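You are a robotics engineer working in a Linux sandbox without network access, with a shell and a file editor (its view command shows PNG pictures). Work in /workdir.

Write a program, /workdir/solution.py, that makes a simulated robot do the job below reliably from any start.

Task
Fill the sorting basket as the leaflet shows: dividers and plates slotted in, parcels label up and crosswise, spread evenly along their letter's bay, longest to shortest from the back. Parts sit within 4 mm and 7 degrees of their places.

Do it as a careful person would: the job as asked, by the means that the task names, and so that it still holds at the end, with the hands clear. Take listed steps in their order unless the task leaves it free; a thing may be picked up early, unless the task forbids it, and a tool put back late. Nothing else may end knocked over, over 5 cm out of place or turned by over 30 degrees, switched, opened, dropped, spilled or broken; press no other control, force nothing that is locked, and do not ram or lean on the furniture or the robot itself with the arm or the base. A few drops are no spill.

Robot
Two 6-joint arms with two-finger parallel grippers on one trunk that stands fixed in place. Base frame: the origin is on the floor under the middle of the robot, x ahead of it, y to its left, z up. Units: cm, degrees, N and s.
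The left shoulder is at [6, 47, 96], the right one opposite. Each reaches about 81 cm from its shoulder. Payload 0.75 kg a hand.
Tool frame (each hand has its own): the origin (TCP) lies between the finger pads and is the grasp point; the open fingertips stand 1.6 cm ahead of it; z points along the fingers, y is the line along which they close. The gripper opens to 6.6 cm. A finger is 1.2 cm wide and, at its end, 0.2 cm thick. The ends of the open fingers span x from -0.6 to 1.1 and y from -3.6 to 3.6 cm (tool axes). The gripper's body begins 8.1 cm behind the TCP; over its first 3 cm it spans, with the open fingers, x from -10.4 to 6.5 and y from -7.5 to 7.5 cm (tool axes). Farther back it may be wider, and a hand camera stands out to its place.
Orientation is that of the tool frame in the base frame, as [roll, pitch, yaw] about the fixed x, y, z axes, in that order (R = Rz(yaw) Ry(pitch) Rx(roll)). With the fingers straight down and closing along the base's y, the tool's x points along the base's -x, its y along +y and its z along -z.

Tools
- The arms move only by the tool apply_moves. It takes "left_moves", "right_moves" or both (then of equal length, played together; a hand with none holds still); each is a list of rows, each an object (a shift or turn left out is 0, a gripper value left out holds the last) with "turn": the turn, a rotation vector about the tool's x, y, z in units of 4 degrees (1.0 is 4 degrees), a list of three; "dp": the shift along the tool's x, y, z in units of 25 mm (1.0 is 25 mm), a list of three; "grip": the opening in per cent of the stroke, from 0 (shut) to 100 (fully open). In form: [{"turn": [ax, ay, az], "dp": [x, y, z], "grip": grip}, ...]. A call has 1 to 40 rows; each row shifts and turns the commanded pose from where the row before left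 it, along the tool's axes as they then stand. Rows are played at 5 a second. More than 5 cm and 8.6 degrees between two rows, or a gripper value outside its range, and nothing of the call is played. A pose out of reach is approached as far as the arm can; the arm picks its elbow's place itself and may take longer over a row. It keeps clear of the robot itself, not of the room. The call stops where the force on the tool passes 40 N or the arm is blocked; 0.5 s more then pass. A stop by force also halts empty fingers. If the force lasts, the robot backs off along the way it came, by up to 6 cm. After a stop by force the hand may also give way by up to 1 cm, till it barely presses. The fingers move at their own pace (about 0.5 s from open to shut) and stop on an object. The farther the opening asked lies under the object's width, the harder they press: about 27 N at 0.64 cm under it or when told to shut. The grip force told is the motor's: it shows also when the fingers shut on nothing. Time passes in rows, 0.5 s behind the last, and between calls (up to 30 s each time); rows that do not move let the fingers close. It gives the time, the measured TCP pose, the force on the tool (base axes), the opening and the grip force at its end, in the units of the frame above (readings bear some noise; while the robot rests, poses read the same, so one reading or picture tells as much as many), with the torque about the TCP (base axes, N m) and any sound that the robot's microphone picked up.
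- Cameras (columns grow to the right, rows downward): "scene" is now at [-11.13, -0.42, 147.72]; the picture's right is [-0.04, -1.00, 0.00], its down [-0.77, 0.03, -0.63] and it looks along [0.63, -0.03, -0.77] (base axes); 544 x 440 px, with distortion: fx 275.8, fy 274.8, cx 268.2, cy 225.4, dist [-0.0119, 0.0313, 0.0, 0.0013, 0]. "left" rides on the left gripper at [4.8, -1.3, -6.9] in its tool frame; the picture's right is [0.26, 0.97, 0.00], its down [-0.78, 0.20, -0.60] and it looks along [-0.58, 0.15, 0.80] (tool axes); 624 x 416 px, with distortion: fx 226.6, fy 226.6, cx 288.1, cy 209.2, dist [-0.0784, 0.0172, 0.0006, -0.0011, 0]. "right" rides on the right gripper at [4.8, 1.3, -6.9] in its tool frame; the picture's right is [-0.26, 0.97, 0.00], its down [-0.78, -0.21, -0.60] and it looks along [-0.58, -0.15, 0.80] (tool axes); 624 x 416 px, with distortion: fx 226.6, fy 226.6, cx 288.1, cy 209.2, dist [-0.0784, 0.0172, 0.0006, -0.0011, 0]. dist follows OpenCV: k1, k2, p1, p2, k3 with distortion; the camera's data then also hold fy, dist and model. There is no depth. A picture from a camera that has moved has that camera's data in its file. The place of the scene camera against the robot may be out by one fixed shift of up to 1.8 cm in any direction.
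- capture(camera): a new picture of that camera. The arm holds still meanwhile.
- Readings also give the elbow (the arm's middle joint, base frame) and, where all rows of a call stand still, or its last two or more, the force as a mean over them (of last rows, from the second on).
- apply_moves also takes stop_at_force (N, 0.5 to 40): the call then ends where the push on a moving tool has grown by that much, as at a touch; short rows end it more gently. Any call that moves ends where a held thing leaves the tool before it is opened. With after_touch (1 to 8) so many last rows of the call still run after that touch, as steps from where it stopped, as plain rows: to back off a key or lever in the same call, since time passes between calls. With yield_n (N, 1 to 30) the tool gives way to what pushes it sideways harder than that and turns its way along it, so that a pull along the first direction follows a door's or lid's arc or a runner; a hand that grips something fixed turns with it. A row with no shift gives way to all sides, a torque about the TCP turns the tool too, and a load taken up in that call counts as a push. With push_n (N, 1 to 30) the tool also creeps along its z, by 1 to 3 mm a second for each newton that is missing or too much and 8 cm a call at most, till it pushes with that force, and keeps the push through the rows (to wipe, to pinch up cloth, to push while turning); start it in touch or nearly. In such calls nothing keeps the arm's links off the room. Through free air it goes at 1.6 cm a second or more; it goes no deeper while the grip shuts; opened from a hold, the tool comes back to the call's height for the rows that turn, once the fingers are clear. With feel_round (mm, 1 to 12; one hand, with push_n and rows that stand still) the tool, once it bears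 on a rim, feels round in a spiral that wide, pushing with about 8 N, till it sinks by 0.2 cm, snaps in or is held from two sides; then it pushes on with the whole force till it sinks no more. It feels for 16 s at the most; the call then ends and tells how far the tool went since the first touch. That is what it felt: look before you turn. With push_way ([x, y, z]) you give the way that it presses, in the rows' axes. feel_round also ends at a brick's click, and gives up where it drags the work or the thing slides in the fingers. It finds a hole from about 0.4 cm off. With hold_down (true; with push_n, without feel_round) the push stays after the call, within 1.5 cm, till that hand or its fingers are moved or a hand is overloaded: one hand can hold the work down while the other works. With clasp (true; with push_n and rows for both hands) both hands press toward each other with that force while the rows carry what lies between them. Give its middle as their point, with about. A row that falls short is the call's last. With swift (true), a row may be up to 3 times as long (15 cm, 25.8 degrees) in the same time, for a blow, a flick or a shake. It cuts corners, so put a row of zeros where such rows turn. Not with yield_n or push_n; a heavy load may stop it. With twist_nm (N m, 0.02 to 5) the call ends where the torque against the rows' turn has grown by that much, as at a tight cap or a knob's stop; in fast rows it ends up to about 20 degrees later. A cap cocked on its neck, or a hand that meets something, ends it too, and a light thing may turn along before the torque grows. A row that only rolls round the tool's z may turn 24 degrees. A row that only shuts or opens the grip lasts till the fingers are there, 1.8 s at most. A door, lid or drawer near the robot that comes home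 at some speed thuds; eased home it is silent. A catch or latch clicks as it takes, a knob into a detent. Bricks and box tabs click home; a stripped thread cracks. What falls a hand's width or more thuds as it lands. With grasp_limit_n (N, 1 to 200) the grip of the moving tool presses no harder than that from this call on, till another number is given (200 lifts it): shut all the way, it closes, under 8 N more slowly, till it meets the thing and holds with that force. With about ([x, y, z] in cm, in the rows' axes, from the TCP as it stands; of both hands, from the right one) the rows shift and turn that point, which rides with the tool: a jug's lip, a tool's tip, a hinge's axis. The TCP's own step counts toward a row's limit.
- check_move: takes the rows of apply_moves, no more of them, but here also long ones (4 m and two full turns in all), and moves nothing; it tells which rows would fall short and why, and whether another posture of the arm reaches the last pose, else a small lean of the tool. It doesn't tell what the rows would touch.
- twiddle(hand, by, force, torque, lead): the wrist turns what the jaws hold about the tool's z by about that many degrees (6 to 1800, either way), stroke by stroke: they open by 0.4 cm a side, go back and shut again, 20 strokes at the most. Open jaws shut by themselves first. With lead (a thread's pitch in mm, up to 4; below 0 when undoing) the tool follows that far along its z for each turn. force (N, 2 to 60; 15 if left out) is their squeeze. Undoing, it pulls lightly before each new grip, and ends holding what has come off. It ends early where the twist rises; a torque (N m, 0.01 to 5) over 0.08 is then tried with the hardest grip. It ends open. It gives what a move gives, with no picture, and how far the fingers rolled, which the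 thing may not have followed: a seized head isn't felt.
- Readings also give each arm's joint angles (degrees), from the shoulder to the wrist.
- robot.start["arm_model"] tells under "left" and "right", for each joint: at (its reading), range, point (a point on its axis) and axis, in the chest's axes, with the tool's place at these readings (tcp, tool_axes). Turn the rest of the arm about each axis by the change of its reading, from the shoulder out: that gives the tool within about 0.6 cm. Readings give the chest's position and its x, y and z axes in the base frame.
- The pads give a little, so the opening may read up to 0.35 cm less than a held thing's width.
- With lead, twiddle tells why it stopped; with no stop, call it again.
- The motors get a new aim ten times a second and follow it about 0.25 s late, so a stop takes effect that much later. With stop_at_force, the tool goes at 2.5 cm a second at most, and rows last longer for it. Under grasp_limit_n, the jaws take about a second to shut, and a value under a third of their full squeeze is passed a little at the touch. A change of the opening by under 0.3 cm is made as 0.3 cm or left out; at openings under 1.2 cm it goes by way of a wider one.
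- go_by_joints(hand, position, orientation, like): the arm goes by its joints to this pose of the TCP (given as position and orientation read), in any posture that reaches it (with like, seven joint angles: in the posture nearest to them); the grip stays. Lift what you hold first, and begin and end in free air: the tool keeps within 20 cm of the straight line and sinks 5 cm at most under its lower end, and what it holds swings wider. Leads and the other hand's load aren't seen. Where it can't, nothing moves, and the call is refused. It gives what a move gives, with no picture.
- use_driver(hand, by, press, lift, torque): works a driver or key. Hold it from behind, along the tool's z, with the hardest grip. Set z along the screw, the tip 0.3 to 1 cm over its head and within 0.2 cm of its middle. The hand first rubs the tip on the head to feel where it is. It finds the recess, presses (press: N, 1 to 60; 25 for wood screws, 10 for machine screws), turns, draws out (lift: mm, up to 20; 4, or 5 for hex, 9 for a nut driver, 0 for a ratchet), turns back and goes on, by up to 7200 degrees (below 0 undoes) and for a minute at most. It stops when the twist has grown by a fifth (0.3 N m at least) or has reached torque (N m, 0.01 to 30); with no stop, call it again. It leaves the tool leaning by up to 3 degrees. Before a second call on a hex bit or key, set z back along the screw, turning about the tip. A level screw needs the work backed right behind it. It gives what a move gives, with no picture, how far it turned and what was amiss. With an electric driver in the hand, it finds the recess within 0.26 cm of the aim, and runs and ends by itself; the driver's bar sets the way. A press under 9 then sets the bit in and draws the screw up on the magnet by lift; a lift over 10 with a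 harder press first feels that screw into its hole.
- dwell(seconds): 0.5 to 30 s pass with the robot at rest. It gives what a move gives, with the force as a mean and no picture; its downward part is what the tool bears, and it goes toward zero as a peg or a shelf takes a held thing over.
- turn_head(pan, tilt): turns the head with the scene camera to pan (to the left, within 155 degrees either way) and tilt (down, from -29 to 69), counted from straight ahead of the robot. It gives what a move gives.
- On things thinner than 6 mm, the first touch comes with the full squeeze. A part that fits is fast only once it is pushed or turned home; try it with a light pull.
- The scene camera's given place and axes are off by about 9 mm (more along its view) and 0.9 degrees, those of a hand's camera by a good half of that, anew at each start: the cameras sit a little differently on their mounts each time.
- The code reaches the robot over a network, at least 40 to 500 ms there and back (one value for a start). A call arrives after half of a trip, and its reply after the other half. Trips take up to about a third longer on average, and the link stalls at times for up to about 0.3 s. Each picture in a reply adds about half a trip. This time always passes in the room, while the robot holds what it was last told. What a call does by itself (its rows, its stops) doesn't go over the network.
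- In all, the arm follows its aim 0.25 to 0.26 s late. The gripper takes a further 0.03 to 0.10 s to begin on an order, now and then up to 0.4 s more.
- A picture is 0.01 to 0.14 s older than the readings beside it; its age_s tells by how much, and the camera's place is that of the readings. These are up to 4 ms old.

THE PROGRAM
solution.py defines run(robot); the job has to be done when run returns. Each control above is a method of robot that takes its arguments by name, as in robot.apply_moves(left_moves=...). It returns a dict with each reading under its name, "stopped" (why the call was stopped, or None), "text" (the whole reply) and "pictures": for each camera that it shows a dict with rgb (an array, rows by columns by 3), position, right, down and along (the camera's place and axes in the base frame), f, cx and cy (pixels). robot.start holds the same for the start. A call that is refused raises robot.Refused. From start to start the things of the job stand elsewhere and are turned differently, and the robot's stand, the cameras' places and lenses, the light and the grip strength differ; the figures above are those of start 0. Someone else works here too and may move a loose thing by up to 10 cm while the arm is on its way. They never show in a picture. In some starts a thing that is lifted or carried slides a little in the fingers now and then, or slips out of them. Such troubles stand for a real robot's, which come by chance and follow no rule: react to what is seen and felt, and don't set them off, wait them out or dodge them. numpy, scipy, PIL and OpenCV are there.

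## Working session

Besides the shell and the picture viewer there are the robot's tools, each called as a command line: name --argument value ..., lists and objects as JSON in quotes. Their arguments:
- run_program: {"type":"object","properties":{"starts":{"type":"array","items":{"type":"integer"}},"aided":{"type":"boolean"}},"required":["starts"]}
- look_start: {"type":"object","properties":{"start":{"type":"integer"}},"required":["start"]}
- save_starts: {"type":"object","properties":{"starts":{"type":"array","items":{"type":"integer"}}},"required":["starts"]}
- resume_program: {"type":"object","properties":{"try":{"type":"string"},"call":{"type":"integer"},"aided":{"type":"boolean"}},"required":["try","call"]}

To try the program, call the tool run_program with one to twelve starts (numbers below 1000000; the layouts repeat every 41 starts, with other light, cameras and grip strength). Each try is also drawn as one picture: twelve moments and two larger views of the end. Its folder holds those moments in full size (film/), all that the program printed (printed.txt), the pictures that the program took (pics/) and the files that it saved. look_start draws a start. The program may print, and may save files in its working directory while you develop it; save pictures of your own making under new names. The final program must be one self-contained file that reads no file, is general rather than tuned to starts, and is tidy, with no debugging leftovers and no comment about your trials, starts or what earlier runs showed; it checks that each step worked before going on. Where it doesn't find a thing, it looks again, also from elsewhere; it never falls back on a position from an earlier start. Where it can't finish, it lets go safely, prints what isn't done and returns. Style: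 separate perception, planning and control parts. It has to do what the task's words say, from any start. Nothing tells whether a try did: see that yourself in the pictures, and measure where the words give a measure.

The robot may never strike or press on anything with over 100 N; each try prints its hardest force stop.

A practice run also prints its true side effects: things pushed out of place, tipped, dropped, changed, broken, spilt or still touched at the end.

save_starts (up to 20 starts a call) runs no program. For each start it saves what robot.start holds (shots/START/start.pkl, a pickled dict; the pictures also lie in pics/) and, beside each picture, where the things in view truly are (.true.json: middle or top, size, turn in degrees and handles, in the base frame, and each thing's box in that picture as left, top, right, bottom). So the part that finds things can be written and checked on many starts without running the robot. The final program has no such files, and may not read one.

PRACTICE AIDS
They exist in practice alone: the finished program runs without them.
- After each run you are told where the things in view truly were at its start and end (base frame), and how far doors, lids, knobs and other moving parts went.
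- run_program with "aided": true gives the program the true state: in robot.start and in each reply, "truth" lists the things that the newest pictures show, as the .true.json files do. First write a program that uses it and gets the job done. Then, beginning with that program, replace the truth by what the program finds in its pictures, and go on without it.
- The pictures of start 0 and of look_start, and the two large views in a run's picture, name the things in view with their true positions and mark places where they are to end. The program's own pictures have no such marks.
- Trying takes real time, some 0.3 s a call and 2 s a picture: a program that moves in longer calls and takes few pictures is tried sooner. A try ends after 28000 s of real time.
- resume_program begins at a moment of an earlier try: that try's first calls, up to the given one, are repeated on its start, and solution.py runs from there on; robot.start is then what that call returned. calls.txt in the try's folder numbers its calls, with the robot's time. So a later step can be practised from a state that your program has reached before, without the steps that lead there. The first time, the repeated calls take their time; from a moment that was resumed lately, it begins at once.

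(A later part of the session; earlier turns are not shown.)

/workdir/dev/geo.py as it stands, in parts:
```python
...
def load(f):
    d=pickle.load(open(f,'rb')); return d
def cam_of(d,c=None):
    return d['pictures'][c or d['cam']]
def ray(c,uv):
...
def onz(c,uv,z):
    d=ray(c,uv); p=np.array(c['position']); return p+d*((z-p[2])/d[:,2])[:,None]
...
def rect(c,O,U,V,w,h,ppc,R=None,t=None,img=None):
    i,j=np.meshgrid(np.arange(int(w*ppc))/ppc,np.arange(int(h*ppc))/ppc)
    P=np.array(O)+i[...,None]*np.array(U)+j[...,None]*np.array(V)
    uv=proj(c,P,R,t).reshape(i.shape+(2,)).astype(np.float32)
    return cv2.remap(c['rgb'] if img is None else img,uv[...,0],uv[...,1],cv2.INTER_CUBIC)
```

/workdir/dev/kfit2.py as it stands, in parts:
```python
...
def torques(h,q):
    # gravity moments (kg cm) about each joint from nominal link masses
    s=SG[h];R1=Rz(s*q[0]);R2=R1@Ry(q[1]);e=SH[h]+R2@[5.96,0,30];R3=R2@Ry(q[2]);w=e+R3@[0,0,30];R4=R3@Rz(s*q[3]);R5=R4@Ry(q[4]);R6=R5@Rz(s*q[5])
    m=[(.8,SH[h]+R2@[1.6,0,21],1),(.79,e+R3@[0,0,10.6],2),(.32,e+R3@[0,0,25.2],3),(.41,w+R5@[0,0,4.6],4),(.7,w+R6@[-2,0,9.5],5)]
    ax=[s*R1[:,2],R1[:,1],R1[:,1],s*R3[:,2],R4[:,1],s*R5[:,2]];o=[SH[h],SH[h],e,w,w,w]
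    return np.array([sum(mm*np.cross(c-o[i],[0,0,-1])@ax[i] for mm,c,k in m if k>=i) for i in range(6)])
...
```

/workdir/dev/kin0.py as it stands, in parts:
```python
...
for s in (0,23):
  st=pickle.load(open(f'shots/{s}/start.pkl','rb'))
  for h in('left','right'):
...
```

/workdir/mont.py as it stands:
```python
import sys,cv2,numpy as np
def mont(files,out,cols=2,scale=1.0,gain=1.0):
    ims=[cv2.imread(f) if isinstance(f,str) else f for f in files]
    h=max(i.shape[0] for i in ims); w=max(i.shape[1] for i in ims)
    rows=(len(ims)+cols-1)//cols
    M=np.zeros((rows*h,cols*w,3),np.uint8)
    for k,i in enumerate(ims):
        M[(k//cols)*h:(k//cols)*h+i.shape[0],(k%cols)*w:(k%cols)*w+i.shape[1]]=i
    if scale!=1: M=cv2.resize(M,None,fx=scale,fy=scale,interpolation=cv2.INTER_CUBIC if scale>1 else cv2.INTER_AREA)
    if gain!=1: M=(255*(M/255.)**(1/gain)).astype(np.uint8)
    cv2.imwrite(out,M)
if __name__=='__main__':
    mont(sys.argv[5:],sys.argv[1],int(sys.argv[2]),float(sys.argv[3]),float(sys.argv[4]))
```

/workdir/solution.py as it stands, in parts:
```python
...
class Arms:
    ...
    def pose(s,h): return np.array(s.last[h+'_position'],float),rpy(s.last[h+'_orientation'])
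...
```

View /workdir/tmp/m.png

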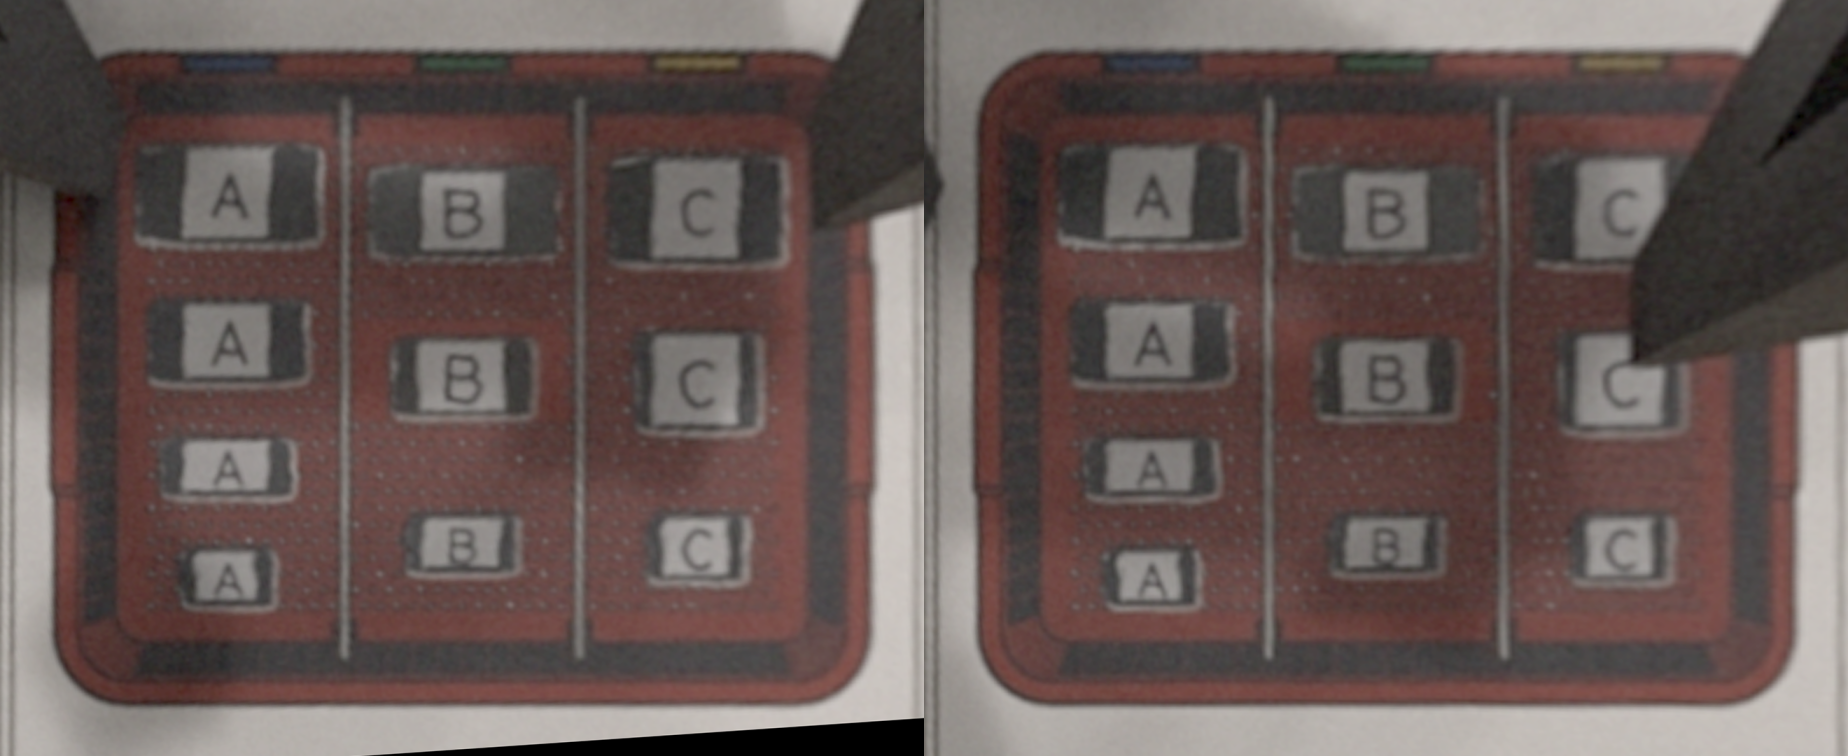

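```bash
cd /workdir && python3 - <<'EOF'
import json,glob,pickle,numpy as np,cv2,sys,collections
sys.path.insert(0,'dev')
from geo import *
from mont import mont
C=collections.defaultdict(list);ims=[]
for s in range(40):
    T=json.load(open(glob.glob(f'shots/{s}/**/*scene*.true.json',recursive=True)[0]))['things']
    d=load(f'shots/{s}/start.pkl');c=d['pictures']['scene']
    b=[x for x in T if 'basket' in x['name'] and 'divider' not in x['name']][0];m=b['centre']
    if s==0: print([x for x in T if 'parcel' in x['name']][:2],b,[x['name'] for x in T])
    C[(round(m[0]),round(m[1]))].append(s)
    im=rect(c,[m[0]+24,m[1]+52,77],[0,-1,0],[-1,0,0],104,48,3.6)[:,:,::-1].copy();cv2.putText(im,str(s),(2,12),0,.45,(0,255,255),1);ims.append(im)
print(sorted(C.items()))
mont(ims,'tmp/m.png',5)
print({k:v for k,v in d['pictures']['left'].items() if k!='rgb'})
EOF
```

```text
[{'name': 'thick parcel', 'centre': [62.4, 43.0, 77.8], 'size': [8.9, 4.9, 4.0], 'yaw': 108.0, 'tilt': 0, 'foot_top_z': [75.8, 79.8], 'box': [126, 186, 154, 206]}, {'name': 'flat parcel', 'centre': [50.5, -27.0, 76.7], 'size': [7.7, 4.1, 1.9], 'yaw': -98.0, 'tilt': 180, 'foot_top_z': [75.8, 77.7], 'box': [324, 208, 347, 221]}] {'name': 'sorting basket', 'centre': [56.2, 1.0, 82.2], 'size': [39.4, 31.4, 12.8], 'yaw': -90.0, 'tilt': 0, 'foot_top_z': [75.8, 88.6], 'box': [190, 151, 318, 238]} ['basket divider', 'basket divider', 'blue letter plate', 'green letter plate', 'yellow letter plate', 'thick parcel', 'flat parcel', 'roll parcel', 'tiny parcel', 'long parcel', 'short parcel', 'slim parcel', 'wide parcel', 'square parcel', 'stubby parcel', 'sorting basket']Traceback (most recent call last):
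  File "<stdin>", line 9, in <module>
IndexError: list index out of range
```

View /workdir/tmp/m.png

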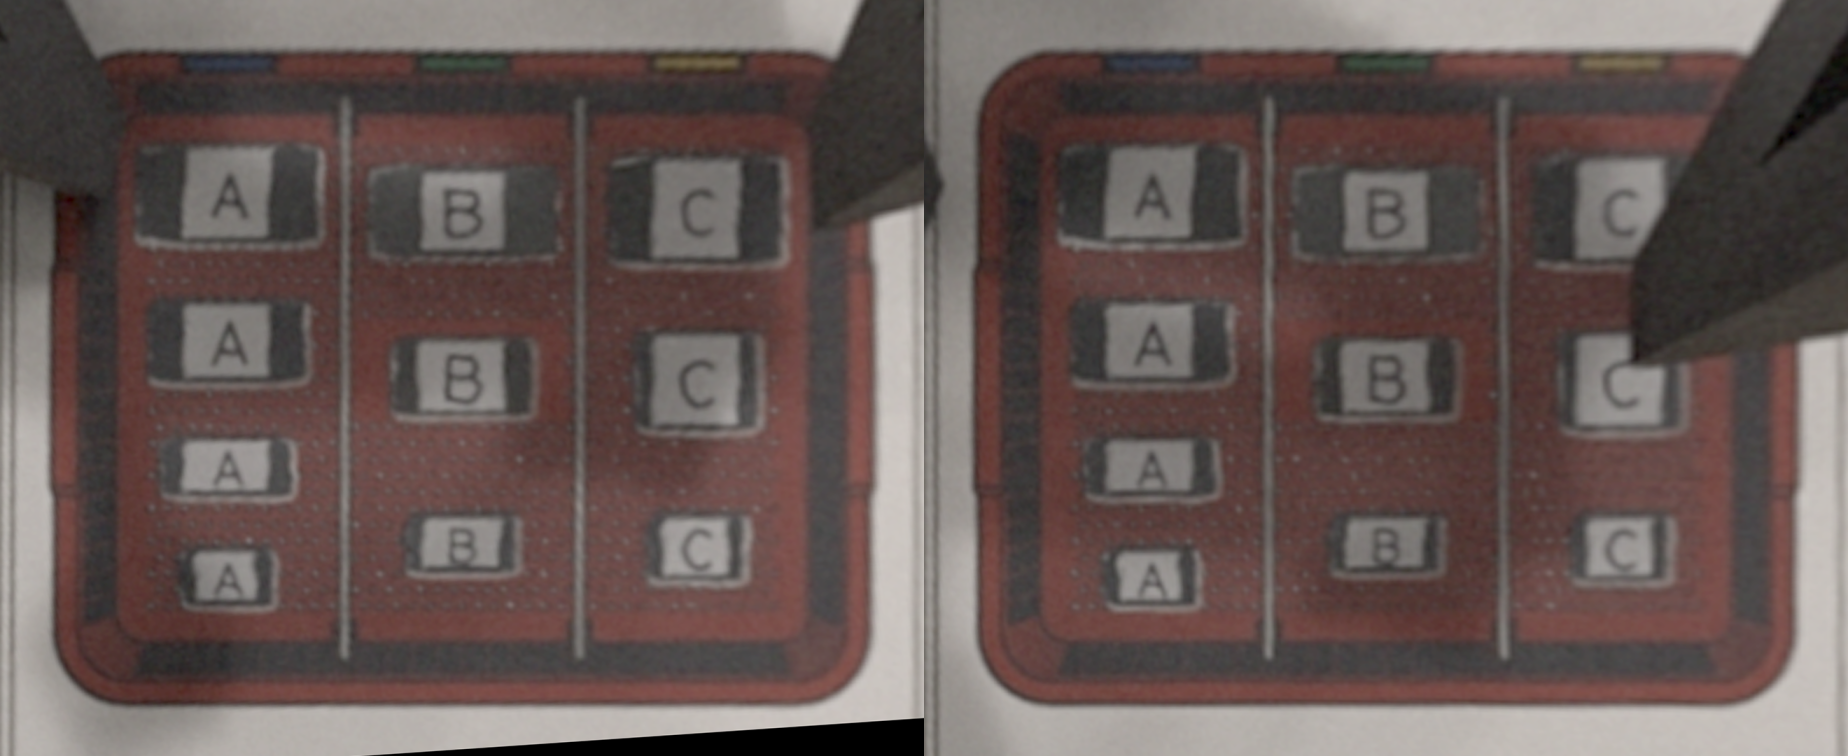

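```bash
cd /workdir && cat > dev/truth.py <<'EOF'
import json,glob,numpy as np
def truth(s):
    out={}
    for f in sorted(glob.glob(f'shots/{s}/**/*.true.json',recursive=True)):
        for x in json.load(open(f))['things']:
            n=x['name']
            if 'divider' in n: n='divider%d'%round(x['centre'][1])
            out[n]=x
    if 'sorting basket' in out: b=np.array(out['sorting basket']['centre'][:2])
    else: b=np.array(out['blue letter plate']['centre'][:2])-[3.8,-27.5]
    return out,b
EOF
python3 - <<'EOF'
import json,glob,pickle,numpy as np,cv2,sys,collections
sys.path.insert(0,'dev')
from geo import *
from truth import truth
from mont import mont
C=collections.defaultdict(list);ims=[]
for s in range(40):
    T,m=truth(s)
    d=load(f'shots/{s}/start.pkl');c=d['pictures']['scene']
    C[(round(m[0]),round(m[1]))].append(s)
    im=rect(c,[m[0]+24,m[1]+52,77],[0,-1,0],[-1,0,0],104,48,3.6)[:,:,::-1].copy();cv2.putText(im,str(s),(2,12),0,.45,(0,255,255),1);ims.append(im)
print(sorted(C.items()))
mont(ims,'tmp/m3.png',5)
print({k:v for k,v in d['pictures']['left'].items() if k!='rgb'})
EOF
```

```text
[((41, -14), [20, 27]), ((41, -9), [12]), ((41, -4), [21]), ((41, 1), [31]), ((46, -9), [1]), ((46, -4), [11, 17, 33, 36, 37]), ((46, 1), [8, 28]), ((46, 6), [2, 13, 34]), ((51, -14), [15, 39]), ((51, -9), [35]), ((51, -4), [5, 6, 18, 19, 26]), ((51, 1), [14, 23]), ((51, 6), [9]), ((56, -9), [7, 16, 29, 30]), ((56, -4), [22, 24]), ((56, 1), [0, 3, 25, 32]), ((56, 6), [10, 38]), ((61, 1), [4])]
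{'position': array([ 23.86,  -3.88, 107.76]), 'right': array([-0.2492,  0.9683,  0.0203]), 'down': array([0.783 , 0.1891, 0.5926]), 'along': array([ 0.5699,  0.1636, -0.8053]), 'f': 226.6, 'cx': 288.1, 'cy': 209.2, 'fy': 226.6, 'dist': array([-0.0784,  0.0172,  0.0006, -0.0011,  0.    ]), 'model': 'radial', 'age_s': 0.069}
```

View /workdir/tmp/m3.png

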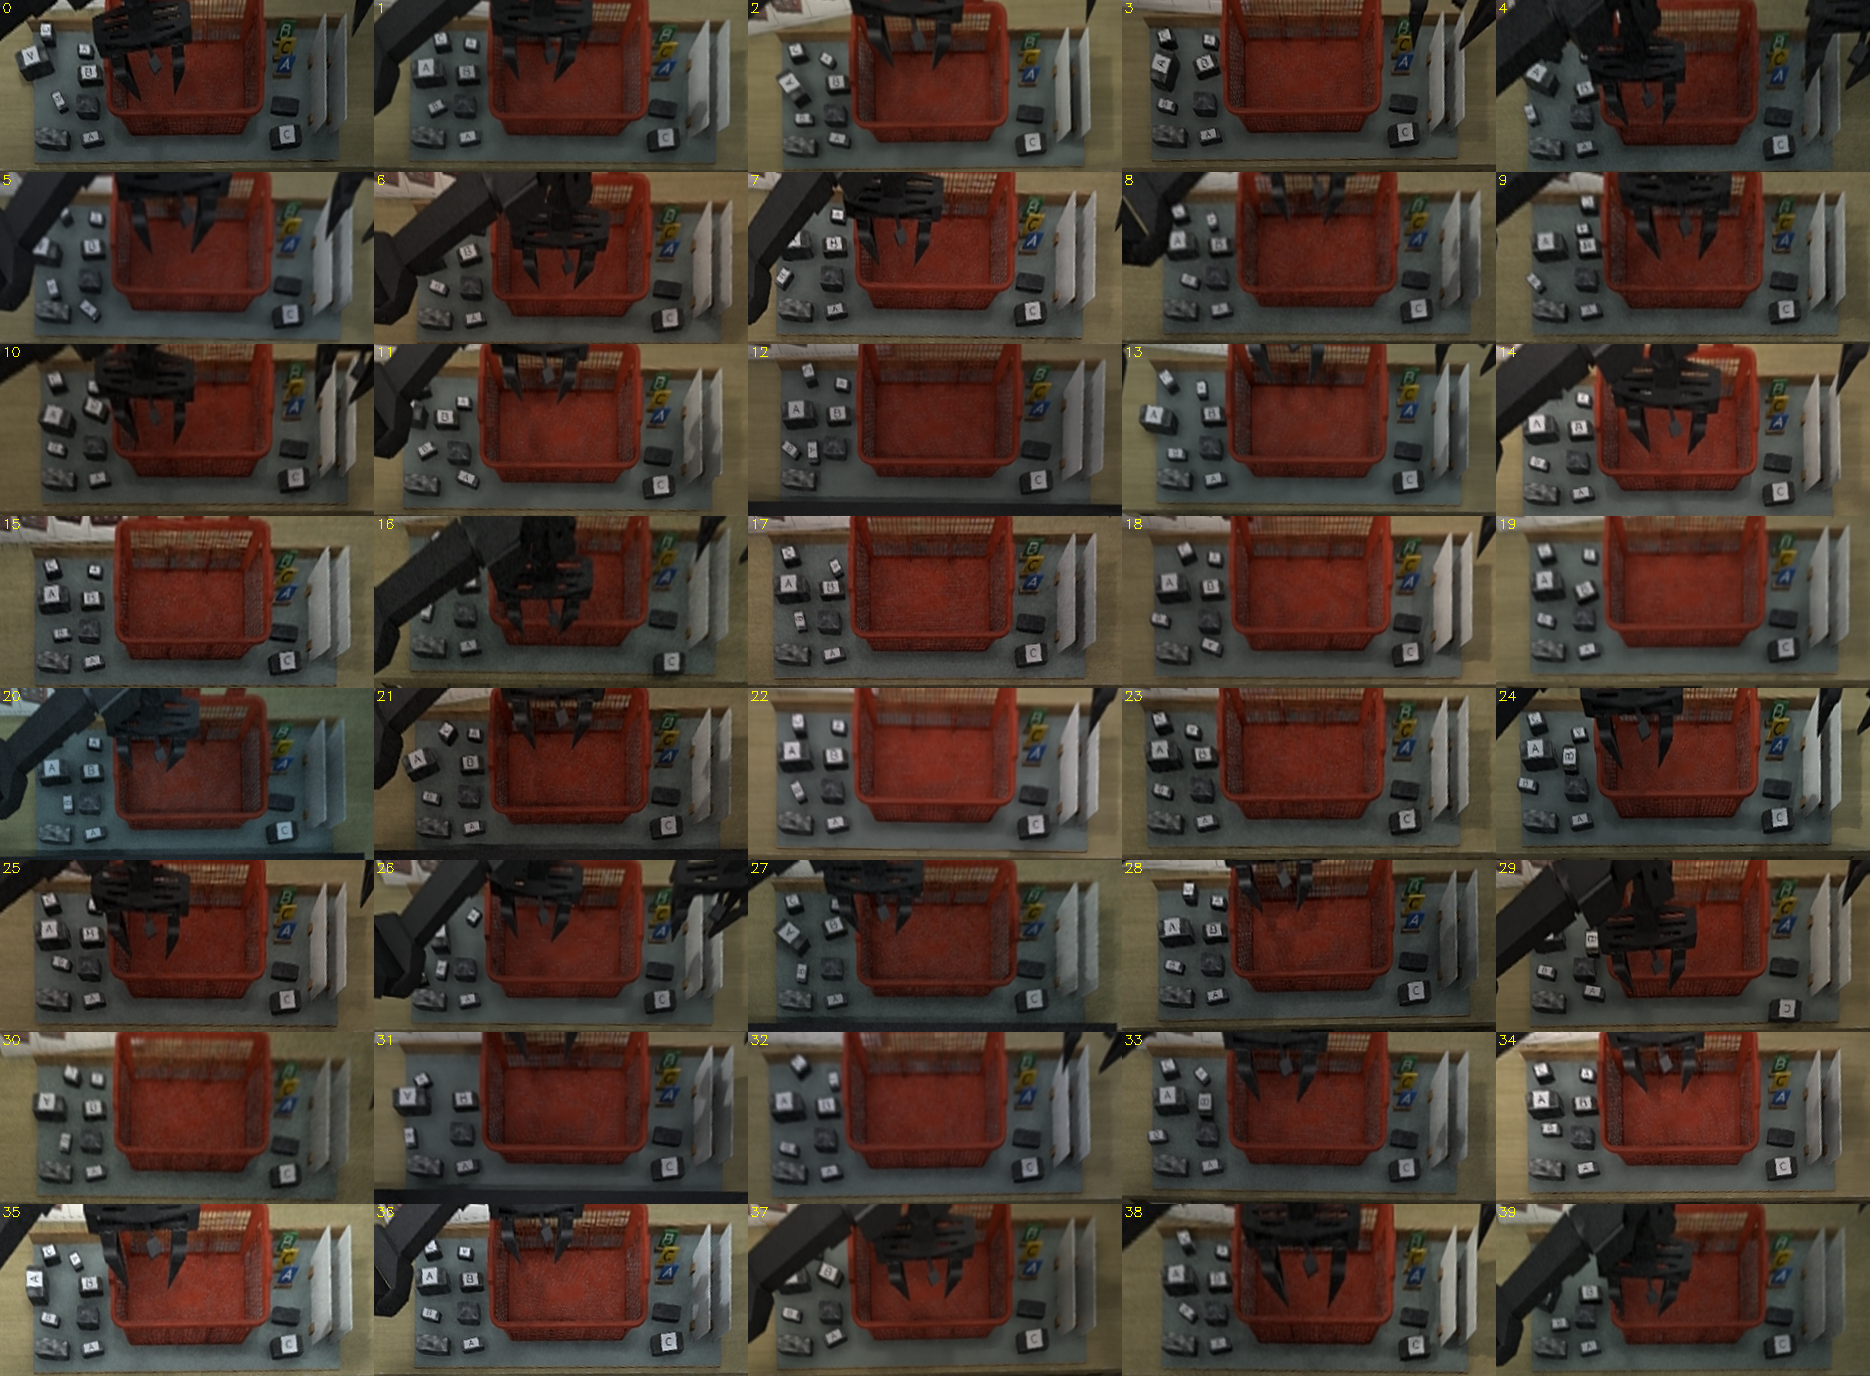

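```bash
cd /workdir && python3 mont.py tmp/m.png 3 1 1.3 runs/007_start31/pl?.png; cat dev/carve.py | head -30; python3 - <<'EOF'
import sys; sys.path.insert(0,'dev')
from geo import *
d=load('runs/007_start31/s0.pkl');c=d['pictures']['scene']
for z in(80,83.3,86): print(z,onz(c,[[270,262],[100,259],[500,269]],z).round(1).tolist())
EOF
```

```text
import sys; sys.path.insert(0,'dev'); sys.path.insert(0,'.')
from kfit2 import *
from mont import mont
x=load('tmp/x31_0.pkl');YL=x[5:17];YR=x[35:47]
def view(f):
    d=load(f);c=cam_of(d);R,t=campose('left',qof(d,'left'),YL);p,Q,_,_=fk('right',qof(d,'right')+YR[:6])
    return c,Q.T@R,Q.T@(t-p),d['right_width']
if __name__=='__main__':
    ims=[]
    for f,U,V in(('g04',[1,0,0],[0,0,1]),('g07',[0,1,0],[0,0,1]),('g01',[0,1,0],[0,0,1]),('g10',[1,0,0],[0,0,1])):
        c,R,t,w=view(f'runs/006_start31/{f}.pkl');print(f,t)
        O=-12*np.array(U)-20*np.array(V);im=rect(c,O,U,V,24,23,20,R,t)[:,:,::-1].copy();im=(255*(im/255.)**.6).astype(np.uint8)
        for i in range(0,24,2): cv2.line(im,(i*20,0),(i*20,500),(0,0,255) if i==12 else(0,200,0),1);cv2.line(im,(0,i*20),(500,i*20),(0,0,255) if i==20 else(0,200,0),1)
        ims.append(im)
    for f,U in(('h00',[0,1,0]),('h01',[0,1,0]),('h02',[0,1,0]),('h04',[1,0,0])):
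        c,R,t,w=view(f'runs/006_start31/{f}.pkl');print(f,t,w)
        O=-6*np.array(U)-9*np.array(V);im=rect(c,O,U,V,12,11.5,40,R,t)[:,:,::-1].copy();im=(255*(im/255.)**.6).astype(np.uint8)
        for i in range(0,12): cv2.line(im,(i*40,0),(i*40,500),(0,0,255) if i==6 else(0,200,0),1);cv2.line(im,(0,i*40),(500,i*40),(0,0,255) if i==9 else(0,200,0),1)
        ims.append(im)
    mont(ims,'tmp/m.png',4)
80 [[21.1, 1.2, 80.0], [19.7, 59.3, 80.0], [22.2, -73.3, 80.0]]
83.3 [[19.5, 1.2, 83.3], [18.2, 56.5, 83.3], [20.5, -69.7, 83.3]]
86 [[18.1, 1.1, 86.0], [16.9, 54.1, 86.0], [19.2, -66.7, 86.0]]
```

View /workdir/tmp/m.png

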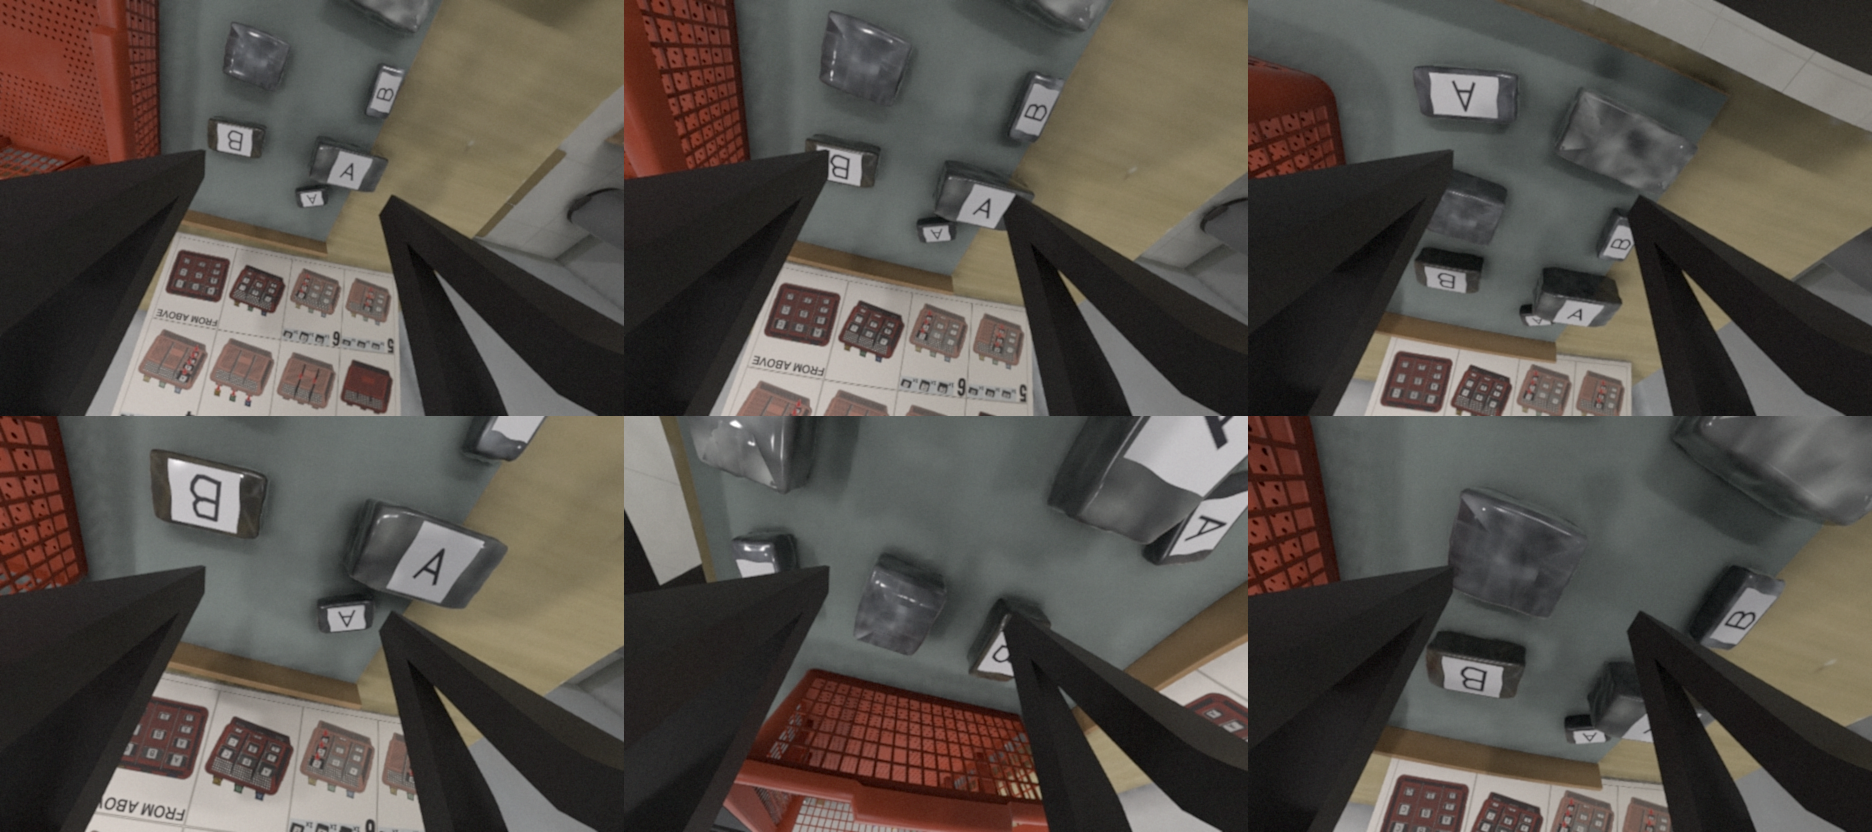

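```bash
mkdir -p /workdir/src && cd /workdir && cat > src/10_geometry.py <<'EOF'
"""Fill the sorting basket as its leaflet shows.

Lengths are in cm and angles in degrees. A pose is a 4 x 4 matrix, and most helpers also take stacks of poses.
The file has five parts: geometry and models, perception, planning, control, and the job itself.
"""
import itertools
from dataclasses import dataclass, field

import cv2
import numpy as np
from scipy import ndimage
from scipy.optimize import least_squares, linear_sum_assignment
from scipy.spatial import cKDTree
from scipy.spatial.transform import Rotation


class Trouble(Exception):
    """A step could not be done as planned."""


# ======================================================================================================================
# Geometry
# ======================================================================================================================

def shift(x=0.0, y=0.0, z=0.0):
    """The pose that only shifts."""
    x, y, z = np.broadcast_arrays(x, y, z)
    out = np.tile(np.eye(4), x.shape + (1, 1))
    out[..., :3, 3] = np.stack([x, y, z], axis=-1)
    return out


def turn(axis, angle):
    """The pose that only turns, about the axis 'x', 'y' or 'z'."""
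    angle = np.radians(angle)
    i, j = {"x": (1, 2), "y": (2, 0), "z": (0, 1)}[axis]
    out = np.tile(np.eye(4), np.shape(angle) + (1, 1))
    out[..., i, i] = out[..., j, j] = np.cos(angle)
    out[..., j, i] = np.sin(angle)
    out[..., i, j] = -np.sin(angle)
    return out


def make_pose(rotation, position):
    out = np.eye(4)
    out[:3, :3], out[:3, 3] = rotation, position
    return out


def flat_pose(x, y, z, yaw):
    return shift(x, y, z) @ turn("z", yaw)


def from_vector(vector):
    """The pose of a shift and a rotation vector."""
    return make_pose(Rotation.from_rotvec(vector[3:], degrees=True).as_matrix(), vector[:3])


def to_vector(pose):
    return np.r_[pose[:3, 3], Rotation.from_matrix(pose[:3, :3]).as_rotvec(degrees=True)]


def inverse(pose):
    out = np.zeros_like(pose)
    out[..., :3, :3] = np.swapaxes(pose[..., :3, :3], -1, -2)
    out[..., :3, 3:] = -out[..., :3, :3] @ pose[..., :3, 3:]
    out[..., 3, 3] = 1
    return out


def apply(pose, points):
    return np.asarray(points) @ np.swapaxes(pose[..., :3, :3], -1, -2) + pose[..., None, :3, 3]


def yaw_of(pose):
    return np.degrees(np.arctan2(pose[..., 1, 0], pose[..., 0, 0]))


def wrap(angle, period=360.0):
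    return (angle + period / 2) % period - period / 2


def unit(vector):
    return vector / np.linalg.norm(vector, axis=-1, keepdims=True)


def difference(a, b):
    """How far two poses lie apart, as a length and an angle."""
    vector = to_vector(inverse(a) @ b)
    return np.linalg.norm(vector[:3]), np.linalg.norm(vector[3:])


def blend(a, b, step=0.5, angle=3.0):
    """Poses along the straight way from a to b, without a."""
    length, swing = difference(a, b)
    count = int(max(length / step, swing / angle)) + 1
    vector = to_vector(inverse(a) @ b)
    return np.array([a @ from_vector(vector * k / count) for k in range(1, count + 1)])


def grid(*axes):
    """All combinations of the values on the axes, as one array for each axis."""
    return [values.ravel() for values in np.meshgrid(*axes, indexing="ij")]


def box_surface(low, high, spacing):
    """Points on the faces of a box."""
    points = np.column_stack(grid(*[np.linspace(a, b, int(np.ceil((b - a) / spacing)) + 1) for a, b in zip(low, high)]))
    return points[(np.isclose(points, low) | np.isclose(points, high)).any(axis=1)]


def box_distance(points, low, high):
    """The distance of points from a box, below zero inside it."""
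    beyond = np.maximum(low - points, points - high)
    return np.linalg.norm(np.maximum(beyond, 0), axis=-1) + np.minimum(beyond.max(axis=-1), 0)


EOF
cat > src/20_robot.py <<'EOF'
# ======================================================================================================================
# Model of the robot
# ======================================================================================================================

HANDS = ("left", "right")
SIDE = {"left": 1, "right": -1}
SHOULDER = {hand: np.array([6.0, 47.0 * SIDE[hand], 96.0]) for hand in HANDS}
ELBOW_OFFSET, UPPER_ARM, FOREARM, WRIST_TO_TCP = 5.96, 30.0, 30.0, 19.98
JOINT_LOW = np.array([-100.0, -95.0, 27.0, -130.0, 12.0, -170.0])
JOINT_HIGH = np.array([100.0, 66.0, 160.0, 130.0, 120.0, 170.0])
JOINT_LEVER = np.array([1.0, 1.0, 0.6, 0.35, 0.35, 0.15])  # cm that the hand moves for one degree, roughly
LINK_MASSES = ((0.8, 1.6, 21.0), (0.79, 0.0, 10.6), (0.32, 0.0, 25.2), (0.41, 0.0, 4.6), (0.7, -2.0, 9.5))  # kg, x, z
PLATFORM_FRONT, PLATFORM_TOP = 20.0, 84.0

FULL_OPENING, FINGERTIP = 6.6, 1.6
# Cross-sections of a finger: z, least x, greatest x, and how far its outside lies beyond half the opening.
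FINGER = np.array([(-7.4, -2.6, 2.6, 3.1), (-5.0, -2.6, 2.6, 2.7), (-4.0, -2.3, 2.3, 2.55), (-3.0, -2.1, 2.0, 2.15),
                   (-2.0, -1.8, 1.9, 1.75), (-1.0, -1.3, 1.6, 1.35), (0.0, -0.75, 1.25, 0.85), (1.0, -0.5, 0.85, 0.4),
                   (1.6, -0.35, 0.7, 0.15)])


def other(hand):
    return HANDS[1 - HANDS.index(hand)]


def link_frames(hand, joints):
    """The frames of the six links, each with its origin on its joint."""
    q, sign = np.moveaxis(np.asarray(joints, float), -1, 0), -SIDE[hand]
    steps = (shift(*SHOULDER[hand]) @ turn("z", sign * q[0]), turn("y", q[1]),
             shift(ELBOW_OFFSET, 0, UPPER_ARM) @ turn("y", q[2]), shift(z=FOREARM) @ turn("z", sign * q[3]),
             turn("y", q[4]), turn("z", sign * q[5]))
    return list(itertools.accumulate(steps, np.matmul))


def tool_pose(hand, joints):
    return link_frames(hand, joints)[-1] @ shift(z=WRIST_TO_TCP)


def solve_joints(hand, tool):
    """The joint angles for a tool pose, with the elbow up; not a number where it is out of reach."""
    wrist = tool[..., :3, 3] - WRIST_TO_TCP * tool[..., :3, 2] - SHOULDER[hand]
    upper, bend = np.hypot(ELBOW_OFFSET, UPPER_ARM), np.arctan2(ELBOW_OFFSET, UPPER_ARM)
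    cosine = ((wrist ** 2).sum(axis=-1) - upper ** 2 - FOREARM ** 2) / (2 * upper * FOREARM)
    elbow = np.arccos(np.where(abs(cosine) < 1.001, np.clip(cosine, -1, 1), np.nan))
    waist = np.arctan2(wrist[..., 1], wrist[..., 0])
    shoulder = (np.arctan2(np.hypot(wrist[..., 0], wrist[..., 1]), wrist[..., 2]) - bend
                - np.arctan2(FOREARM * np.sin(elbow), upper + FOREARM * np.cos(elbow)))
    rest = inverse(turn("z", np.degrees(waist)) @ turn("y", np.degrees(shoulder + elbow + bend))) @ tool
    sign = -SIDE[hand]
    return np.degrees(np.stack([sign * waist, shoulder, elbow + bend,
                                sign * np.arctan2(rest[..., 1, 2], rest[..., 0, 2]),
                                np.arccos(np.clip(rest[..., 2, 2], -1, 1)),
                                sign * np.arctan2(rest[..., 2, 1], -rest[..., 2, 0])], axis=-1))


def joint_room(joints):
    """The degrees left to the nearest end of a joint's working range, far below zero for a pose out of reach."""
    return np.nan_to_num(np.minimum(joints - JOINT_LOW, JOINT_HIGH - joints).min(axis=-1), nan=-99.0)


def gravity_moments(hand, joints):
    """The moment of the arm's weight about each joint, in kg cm."""
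    frames, sign = link_frames(hand, joints), -SIDE[hand]
    moments = np.zeros(np.shape(joints))
    for link, (mass, x, z) in enumerate(LINK_MASSES, start=1):
        centre = (frames[link] @ [x, 0, z, 1])[..., :3]
        for joint in range(link + 1):
            axis = frames[joint][..., :3, 1] if joint in (1, 2, 4) else sign * frames[joint][..., :3, 2]
            moments[..., joint] += mass * (np.cross(centre - frames[joint][..., :3, 3], [0, 0, -1]) * axis).sum(-1)
    return moments


def body_boxes(hand):
    """Boxes round the gripper's rail, camera, camera stalk, motor, rear housing and wrist, in the tool frame."""
    near, far = sorted((-0.3 * SIDE[hand], -2.7 * SIDE[hand]))
    return np.array([[(-2.1, -7.7, -9.8), (2.1, 7.7, -7.4)], [(4.2, near, -9.3), (6.4, far, -7.2)],
                     [(1.0, near, -11.0), (5.5, far, -8.6)], [(-6.0, -2.3, -13.7), (1.5, 2.3, -9.0)],
                     [(-11.5, -2.3, -13.7), (-6.0, 2.3, -9.7)], [(-2.8, -2.8, -23.0), (2.8, 2.8, -13.7)]])


def finger_points(opening, spacing=0.7):
    """Points on the outside of both fingers."""
    points = []
    for z in np.linspace(FINGER[0, 0], FINGERTIP, int(9.0 / spacing) + 2):
        low, high, outside = (np.interp(z, FINGER[:, 0], FINGER[:, k]) for k in (1, 2, 3))
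        across = np.linspace(low, high, int((high - low) / spacing) + 2)
        points += [(x, outside, z) for x in across]
        points += [(x, y, z) for x in (low, high) for y in np.arange(0.0, outside - 0.2, spacing)]
    points = np.array(points) + [0, opening / 2, 0]
    return np.vstack([points, points * [1, -1, 1]])


def body_points(hand, spacing=1.0):
    """Points on the gripper's body, thinner on the wrist."""
    *body, wrist = body_boxes(hand)
    return np.vstack([box_surface(low, high, spacing) for low, high in body] + [box_surface(*wrist, 3 * spacing)])


EOF
cat > src/60_arm.py <<'EOF'
# ======================================================================================================================
# Control: one arm
# ======================================================================================================================

class Slack:
    """Learns how far each joint rests from its command: it sags under weight and trails by its friction."""

    # For each joint: constant part, part for each kg cm of weight, trail, and trail for each kg cm.
    TYPICAL = np.array([(0, 0, 0.12, 0), (0, 0.011, 0.1, 0.007), (0, 0.014, 0.5, 0), (0, 0.04, 0.25, 0),
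                        (-0.3, 0.1, 0.25, 0), (0, 0, 0.2, 0)])
    SPREAD = np.array([(0.1, 0, 0.2, 0), (0.3, 0.003, 0.3, 0.003), (0.3, 0.005, 0.3, 0.005), (0.2, 0.03, 0.2, 0.02),
                       (0.3, 0.04, 0.2, 0.02), (0.1, 0, 0.2, 0)])

    def __init__(self, hand):
        self.hand = hand
        self.weights = self.TYPICAL.copy()
        self.doubt = np.array([np.diag(row ** 2) for row in self.SPREAD])

    def _terms(self, joints, direction):
        moment = gravity_moments(self.hand, joints)
        return np.stack([np.ones_like(moment), moment, -direction + 0 * moment, -direction * abs(moment)], axis=-1)

    def predict(self, joints, direction):
        """Reading minus command, for joints that last moved in these directions."""
        return (self._terms(joints, direction) * self.weights).sum(axis=-1)

    def learn(self, joints, direction, seen, moved):
        for joint, terms in enumerate(self._terms(joints, direction)):
            if moved[joint]:
                spread = self.doubt[joint] @ terms
                gain = spread / (terms @ spread + 0.15 ** 2)
                self.weights[joint] += gain * (seen[joint] - terms @ self.weights[joint])
                self.doubt[joint] -= np.outer(gain, spread)


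class Arm:
    """Moves one arm to true tool poses, making up for its joint offsets, sag and friction."""

    def __init__(self, robot, hand):
        self.robot, self.hand = robot, hand
        self.offsets = np.zeros(6)
        self.slack = Slack(hand)
        self.direction = np.zeros(6)
        self.trim = np.zeros(6)
        self._read(robot.start)
        self.aim = self.reading.copy()
        self.command = self.reading - self.slack.predict(self.reading, self.direction)

    def _read(self, reply):
        rotation = Rotation.from_euler("xyz", reply[self.hand + "_orientation"], degrees=True).as_matrix()
        self.reading = solve_joints(self.hand, make_pose(rotation, reply[self.hand + "_position"]))
        self.opening = reply[self.hand + "_width"]
        self.reply = reply

    @property
    def joints(self):
        return self.reading + self.offsets

    @property
    def tool(self):
        return tool_pose(self.hand, self.joints)

    def _send(self, commands, **options):
        """Plays joint commands as rows. Tells whether they ran to their end."""
        poses = tool_pose(self.hand, np.vstack([self.command, commands]))
        rows = []
        for a, b in zip(poses, poses[1:]):
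            vector = to_vector(inverse(a) @ b)
            count = int(max(np.linalg.norm(vector[:3]) / 4.9, np.linalg.norm(vector[3:]) / 8.5)) + 1
            stops = [from_vector(vector * k / count) for k in range(count + 1)]
            for step in (to_vector(inverse(c) @ d) for c, d in zip(stops, stops[1:])):
                rows.append({"dp": (step[:3] / 2.5).tolist(), "turn": (step[3:] / 4).tolist()})
        for first in range(0, len(rows), 40):
            self._read(self.robot.apply_moves(**{self.hand + "_moves": rows[first:first + 40]}, **options))
            if self.reply["stopped"]:
                self.aim, self.direction, self.trim = self.reading.copy(), np.zeros(6), np.zeros(6)
                self.command = self.reading - self.slack.predict(self.reading, self.direction)
                return False
        self.command = commands[-1]
        return True

    def follow(self, path, speed=4.0, **options):
        """Runs along a path of true joint angles, at no more than this many cm a row, easing in and out."""
        path = np.vstack([self.aim, np.atleast_2d(path) - self.offsets])
        reach = np.r_[0, np.cumsum(np.linalg.norm(np.diff(path, axis=0) * JOINT_LEVER, axis=1) + 1e-9)]
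        steps = [speed / 6, speed / 2]
        steps = steps + [speed] * int(np.ceil(max(reach[-1] / speed - 4 / 3, 0))) + steps[::-1]
        stations = np.cumsum(steps) / sum(steps) * reach[-1]
        aims = np.column_stack([np.interp(stations, reach, column) for column in path.T])
        directions, turning_point = [], self.aim.copy()
        for aim in aims:
            change = aim - turning_point
            moved = (abs(change) > 0.04) | (change * self.direction > 0)
            self.direction = np.where(moved, np.sign(change), self.direction)
            turning_point = np.where(moved, aim, turning_point)
            directions.append(self.direction)
        self.aim = aims[-1]
        return self._send(aims - self.slack.predict(aims, np.array(directions)) + self.trim, **options)

    def travel(self, path):
        """Runs along a path in free air and learns from where the joints come to rest."""
        before, self.trim = self.aim, np.zeros(6)
        if not self.follow(path):
            return False
        last_leg = np.vstack([before + self.offsets, path])[-2:]
        self.slack.learn(self.reading, self.direction, self.reading - self.command, abs(last_leg[1] - last_leg[0]) > 3)
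        return True

    def settle(self, tolerance=0.08, tries=5):
        """Corrects the commands until the readings agree with the aim. For free air only."""
        for _ in range(tries):
            error = self.aim - self.reading
            length, angle = difference(tool_pose(self.hand, self.aim), tool_pose(self.hand, self.reading))
            if length < tolerance and angle < 3 * tolerance:
                return True
            wrong = abs(error) * np.maximum(JOINT_LEVER, 0.3) > tolerance / 3
            reversing = wrong & (np.sign(error) != self.direction)
            before = self.slack.predict(self.aim, self.direction)
            self.direction = np.where(wrong, np.sign(error), self.direction)
            after = self.slack.predict(self.aim, self.direction)
            step = np.where(wrong, error, 0) + 0.7 * reversing * (before - after)
            command = self.command + step
            self.trim = command - self.aim + after
            self._send(np.array([command - step / 2, command]))
        return False

    def grip(self, opening, limit=200.0):
        """Opens or shuts the fingers, pressing with no more than the limit."""
        row = {"grip": float(np.clip(100 * opening / FULL_OPENING, 0, 100))}
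        self._read(self.robot.apply_moves(**{self.hand + "_moves": [row]}, grasp_limit_n=limit))


EOF
cat > dev/harness.py <<'EOF'

# ---- dev harness
import pickle, time
np.set_printoptions(precision=2,suppress=True,linewidth=220)
def LOG(*a):
    with open('log.txt','a') as f: print(*a,file=f)
DOWN=np.diag([-1.,1,-1,1])
EOF
cat > dev/e5.py <<'EOF'
def run(robot):
    rng=np.random.default_rng(1);D=[]
    for h in HANDS:
        a=Arm(robot,h);s=SIDE[h];t0=time.time()
        send=a._send
        def spy(c,**k):
            r=send(c,**k);D.append((h,a.aim.copy(),a.command.copy(),a.reading.copy(),a.direction.copy(),len(c)))
            e=to_vector(tool_pose(h,a.reading)@inverse(tool_pose(h,a.aim)))
            LOG(h[0],a.reply['time_s'],len(c),'dp',tool_pose(h,a.reading)[:3,3]-tool_pose(h,a.aim)[:3,3],'dq',a.reading-a.aim,a.direction.astype(int),a.reply['stopped'] or '');return r
        a._send=spy
        T=shift(35,s*30,104)@DOWN;q=solve_joints(h,T);p,o=T[:3,3],Rotation.from_matrix(T[:3,:3]).as_euler('xyz',degrees=True)
        if h=='left':
            a.travel(q[None]);LOG('first');
        a._read(robot.go_by_joints(hand=h,position=p.tolist(),orientation=o.tolist(),like=np.insert(q,2,0).tolist()));a.command=q;a.aim=a.reading.copy()
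        n=0
        while n<10:
            T=shift(rng.uniform(35,52),s*rng.uniform(0,25),rng.uniform(99,104))@turn('y',-rng.uniform(0,30))@turn('x',-s*rng.uniform(-5,20))@turn('z',rng.choice([0,90,-90]))@DOWN
            q=solve_joints(h,T)
            if joint_room(q)<3: continue
            n+=1;LOG('goal',q)
            a.travel(q[None]);a.settle(.06,6)
            LOG('down');a.follow(solve_joints(h,blend(T,shift(z=-3)@T)),speed=1.0);a.settle(.06,4)
            LOG('down');a.follow(solve_joints(h,blend(shift(z=-3)@T,shift(z=-5)@T)),speed=1.0)
        LOG(a.slack.weights,time.time()-t0)
        a.travel(solve_joints(h,shift(30,s*45,108)@DOWN)[None])
    pickle.dump(D,open('D.pkl','wb'))
EOF
cat src/10*.py src/20*.py src/60*.py dev/harness.py dev/e5.py > solution.py && python3 -c "
exec(open('solution.py').read())
q=np.array([20,10,60,15,70,-40.]);print(solve_joints('left',tool_pose('left',q)),gravity_moments('left',q),len(finger_points(5)),len(body_points('left')))
import sys;sys.path.insert(0,'dev');import kfit2;print(kfit2.torques('left',q))"
```

```text
[ 20.  10.  60.  15.  70. -40.] [ 0.   90.67 61.9  -2.68  6.18 -0.31] 354 828
[ 0.   81.65 52.88 -2.68  6.18 -0.31]
```

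run_program --starts '[31]'

```text
start 31: the program ran to its end; ended at 380 s after 262 calls; force stops 0; side effects: none; picture: runs/008_start31/film.png
truly, at the start (base frame, cm): basket divider middle [40.0, -35.0, 79.7], turned -90.0 degrees; basket divider middle [40.0, -40.2, 79.7], turned -90.0 degrees; blue letter plate middle [45.0, -26.5, 78.5], turned -90.0 degrees; green letter plate middle [54.0, -26.5, 78.5], turned -90.0 degrees; yellow letter plate middle [49.5, -26.5, 78.5], turned -90.0 degrees; thick parcel middle [43.5, 41.8, 77.8], turned 93.0 degrees; flat parcel middle [35.5, -27.0, 76.7], turned -98.0 degrees; roll parcel middle [26.5, 27.5, 77.0], turned -78.0 degrees; tiny parcel middle [49.8, 39.4, 76.7], turned -65.0 degrees; long parcel middle [26.5, 38.5, 77.3], turned -95.0 degrees; short parcel middle [44.2, 27.8, 77.1], turned -86.0 degrees; slim parcel middle [34.6, 42.6, 76.8], turned -174.0 degrees; wide parcel middle [26.5, -27.0, 77.1], turned -83.0 degrees; square parcel middle [35.3, 28.5, 77.4], turned -94.0 degrees; stubby parcel middle [61.7, 14.2, 76.4], turned -50.0 degrees; sorting basket middle [41.2, 1.0, 82.2], turned -90.0 degrees
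truly, at the end (base frame, cm): basket divider middle [40.0, -35.0, 79.7], turned -90.0 degrees; basket divider middle [40.0, -40.2, 79.7], turned -90.0 degrees; blue letter plate middle [45.0, -26.5, 78.5], turned -90.0 degrees; green letter plate middle [54.0, -26.5, 78.5], turned -90.0 degrees; yellow letter plate middle [49.5, -26.5, 78.5], turned -90.0 degrees; thick parcel middle [43.5, 41.8, 77.8], turned 93.0 degrees; flat parcel middle [35.5, -27.0, 76.7], turned -98.0 degrees; roll parcel middle [26.5, 27.5, 77.0], turned -78.0 degrees; tiny parcel middle [49.8, 39.4, 76.7], turned -65.0 degrees; long parcel middle [26.5, 38.5, 77.3], turned -95.0 degrees; short parcel middle [44.2, 27.8, 77.1], turned -86.0 degrees; slim parcel middle [34.6, 42.6, 76.8], turned -174.0 degrees; wide parcel middle [26.5, -27.0, 77.1], turned -83.0 degrees; square parcel middle [35.3, 28.5, 77.4], turned -94.0 degrees; stubby parcel middle [61.7, 14.2, 76.4], turned -50.0 degrees
```

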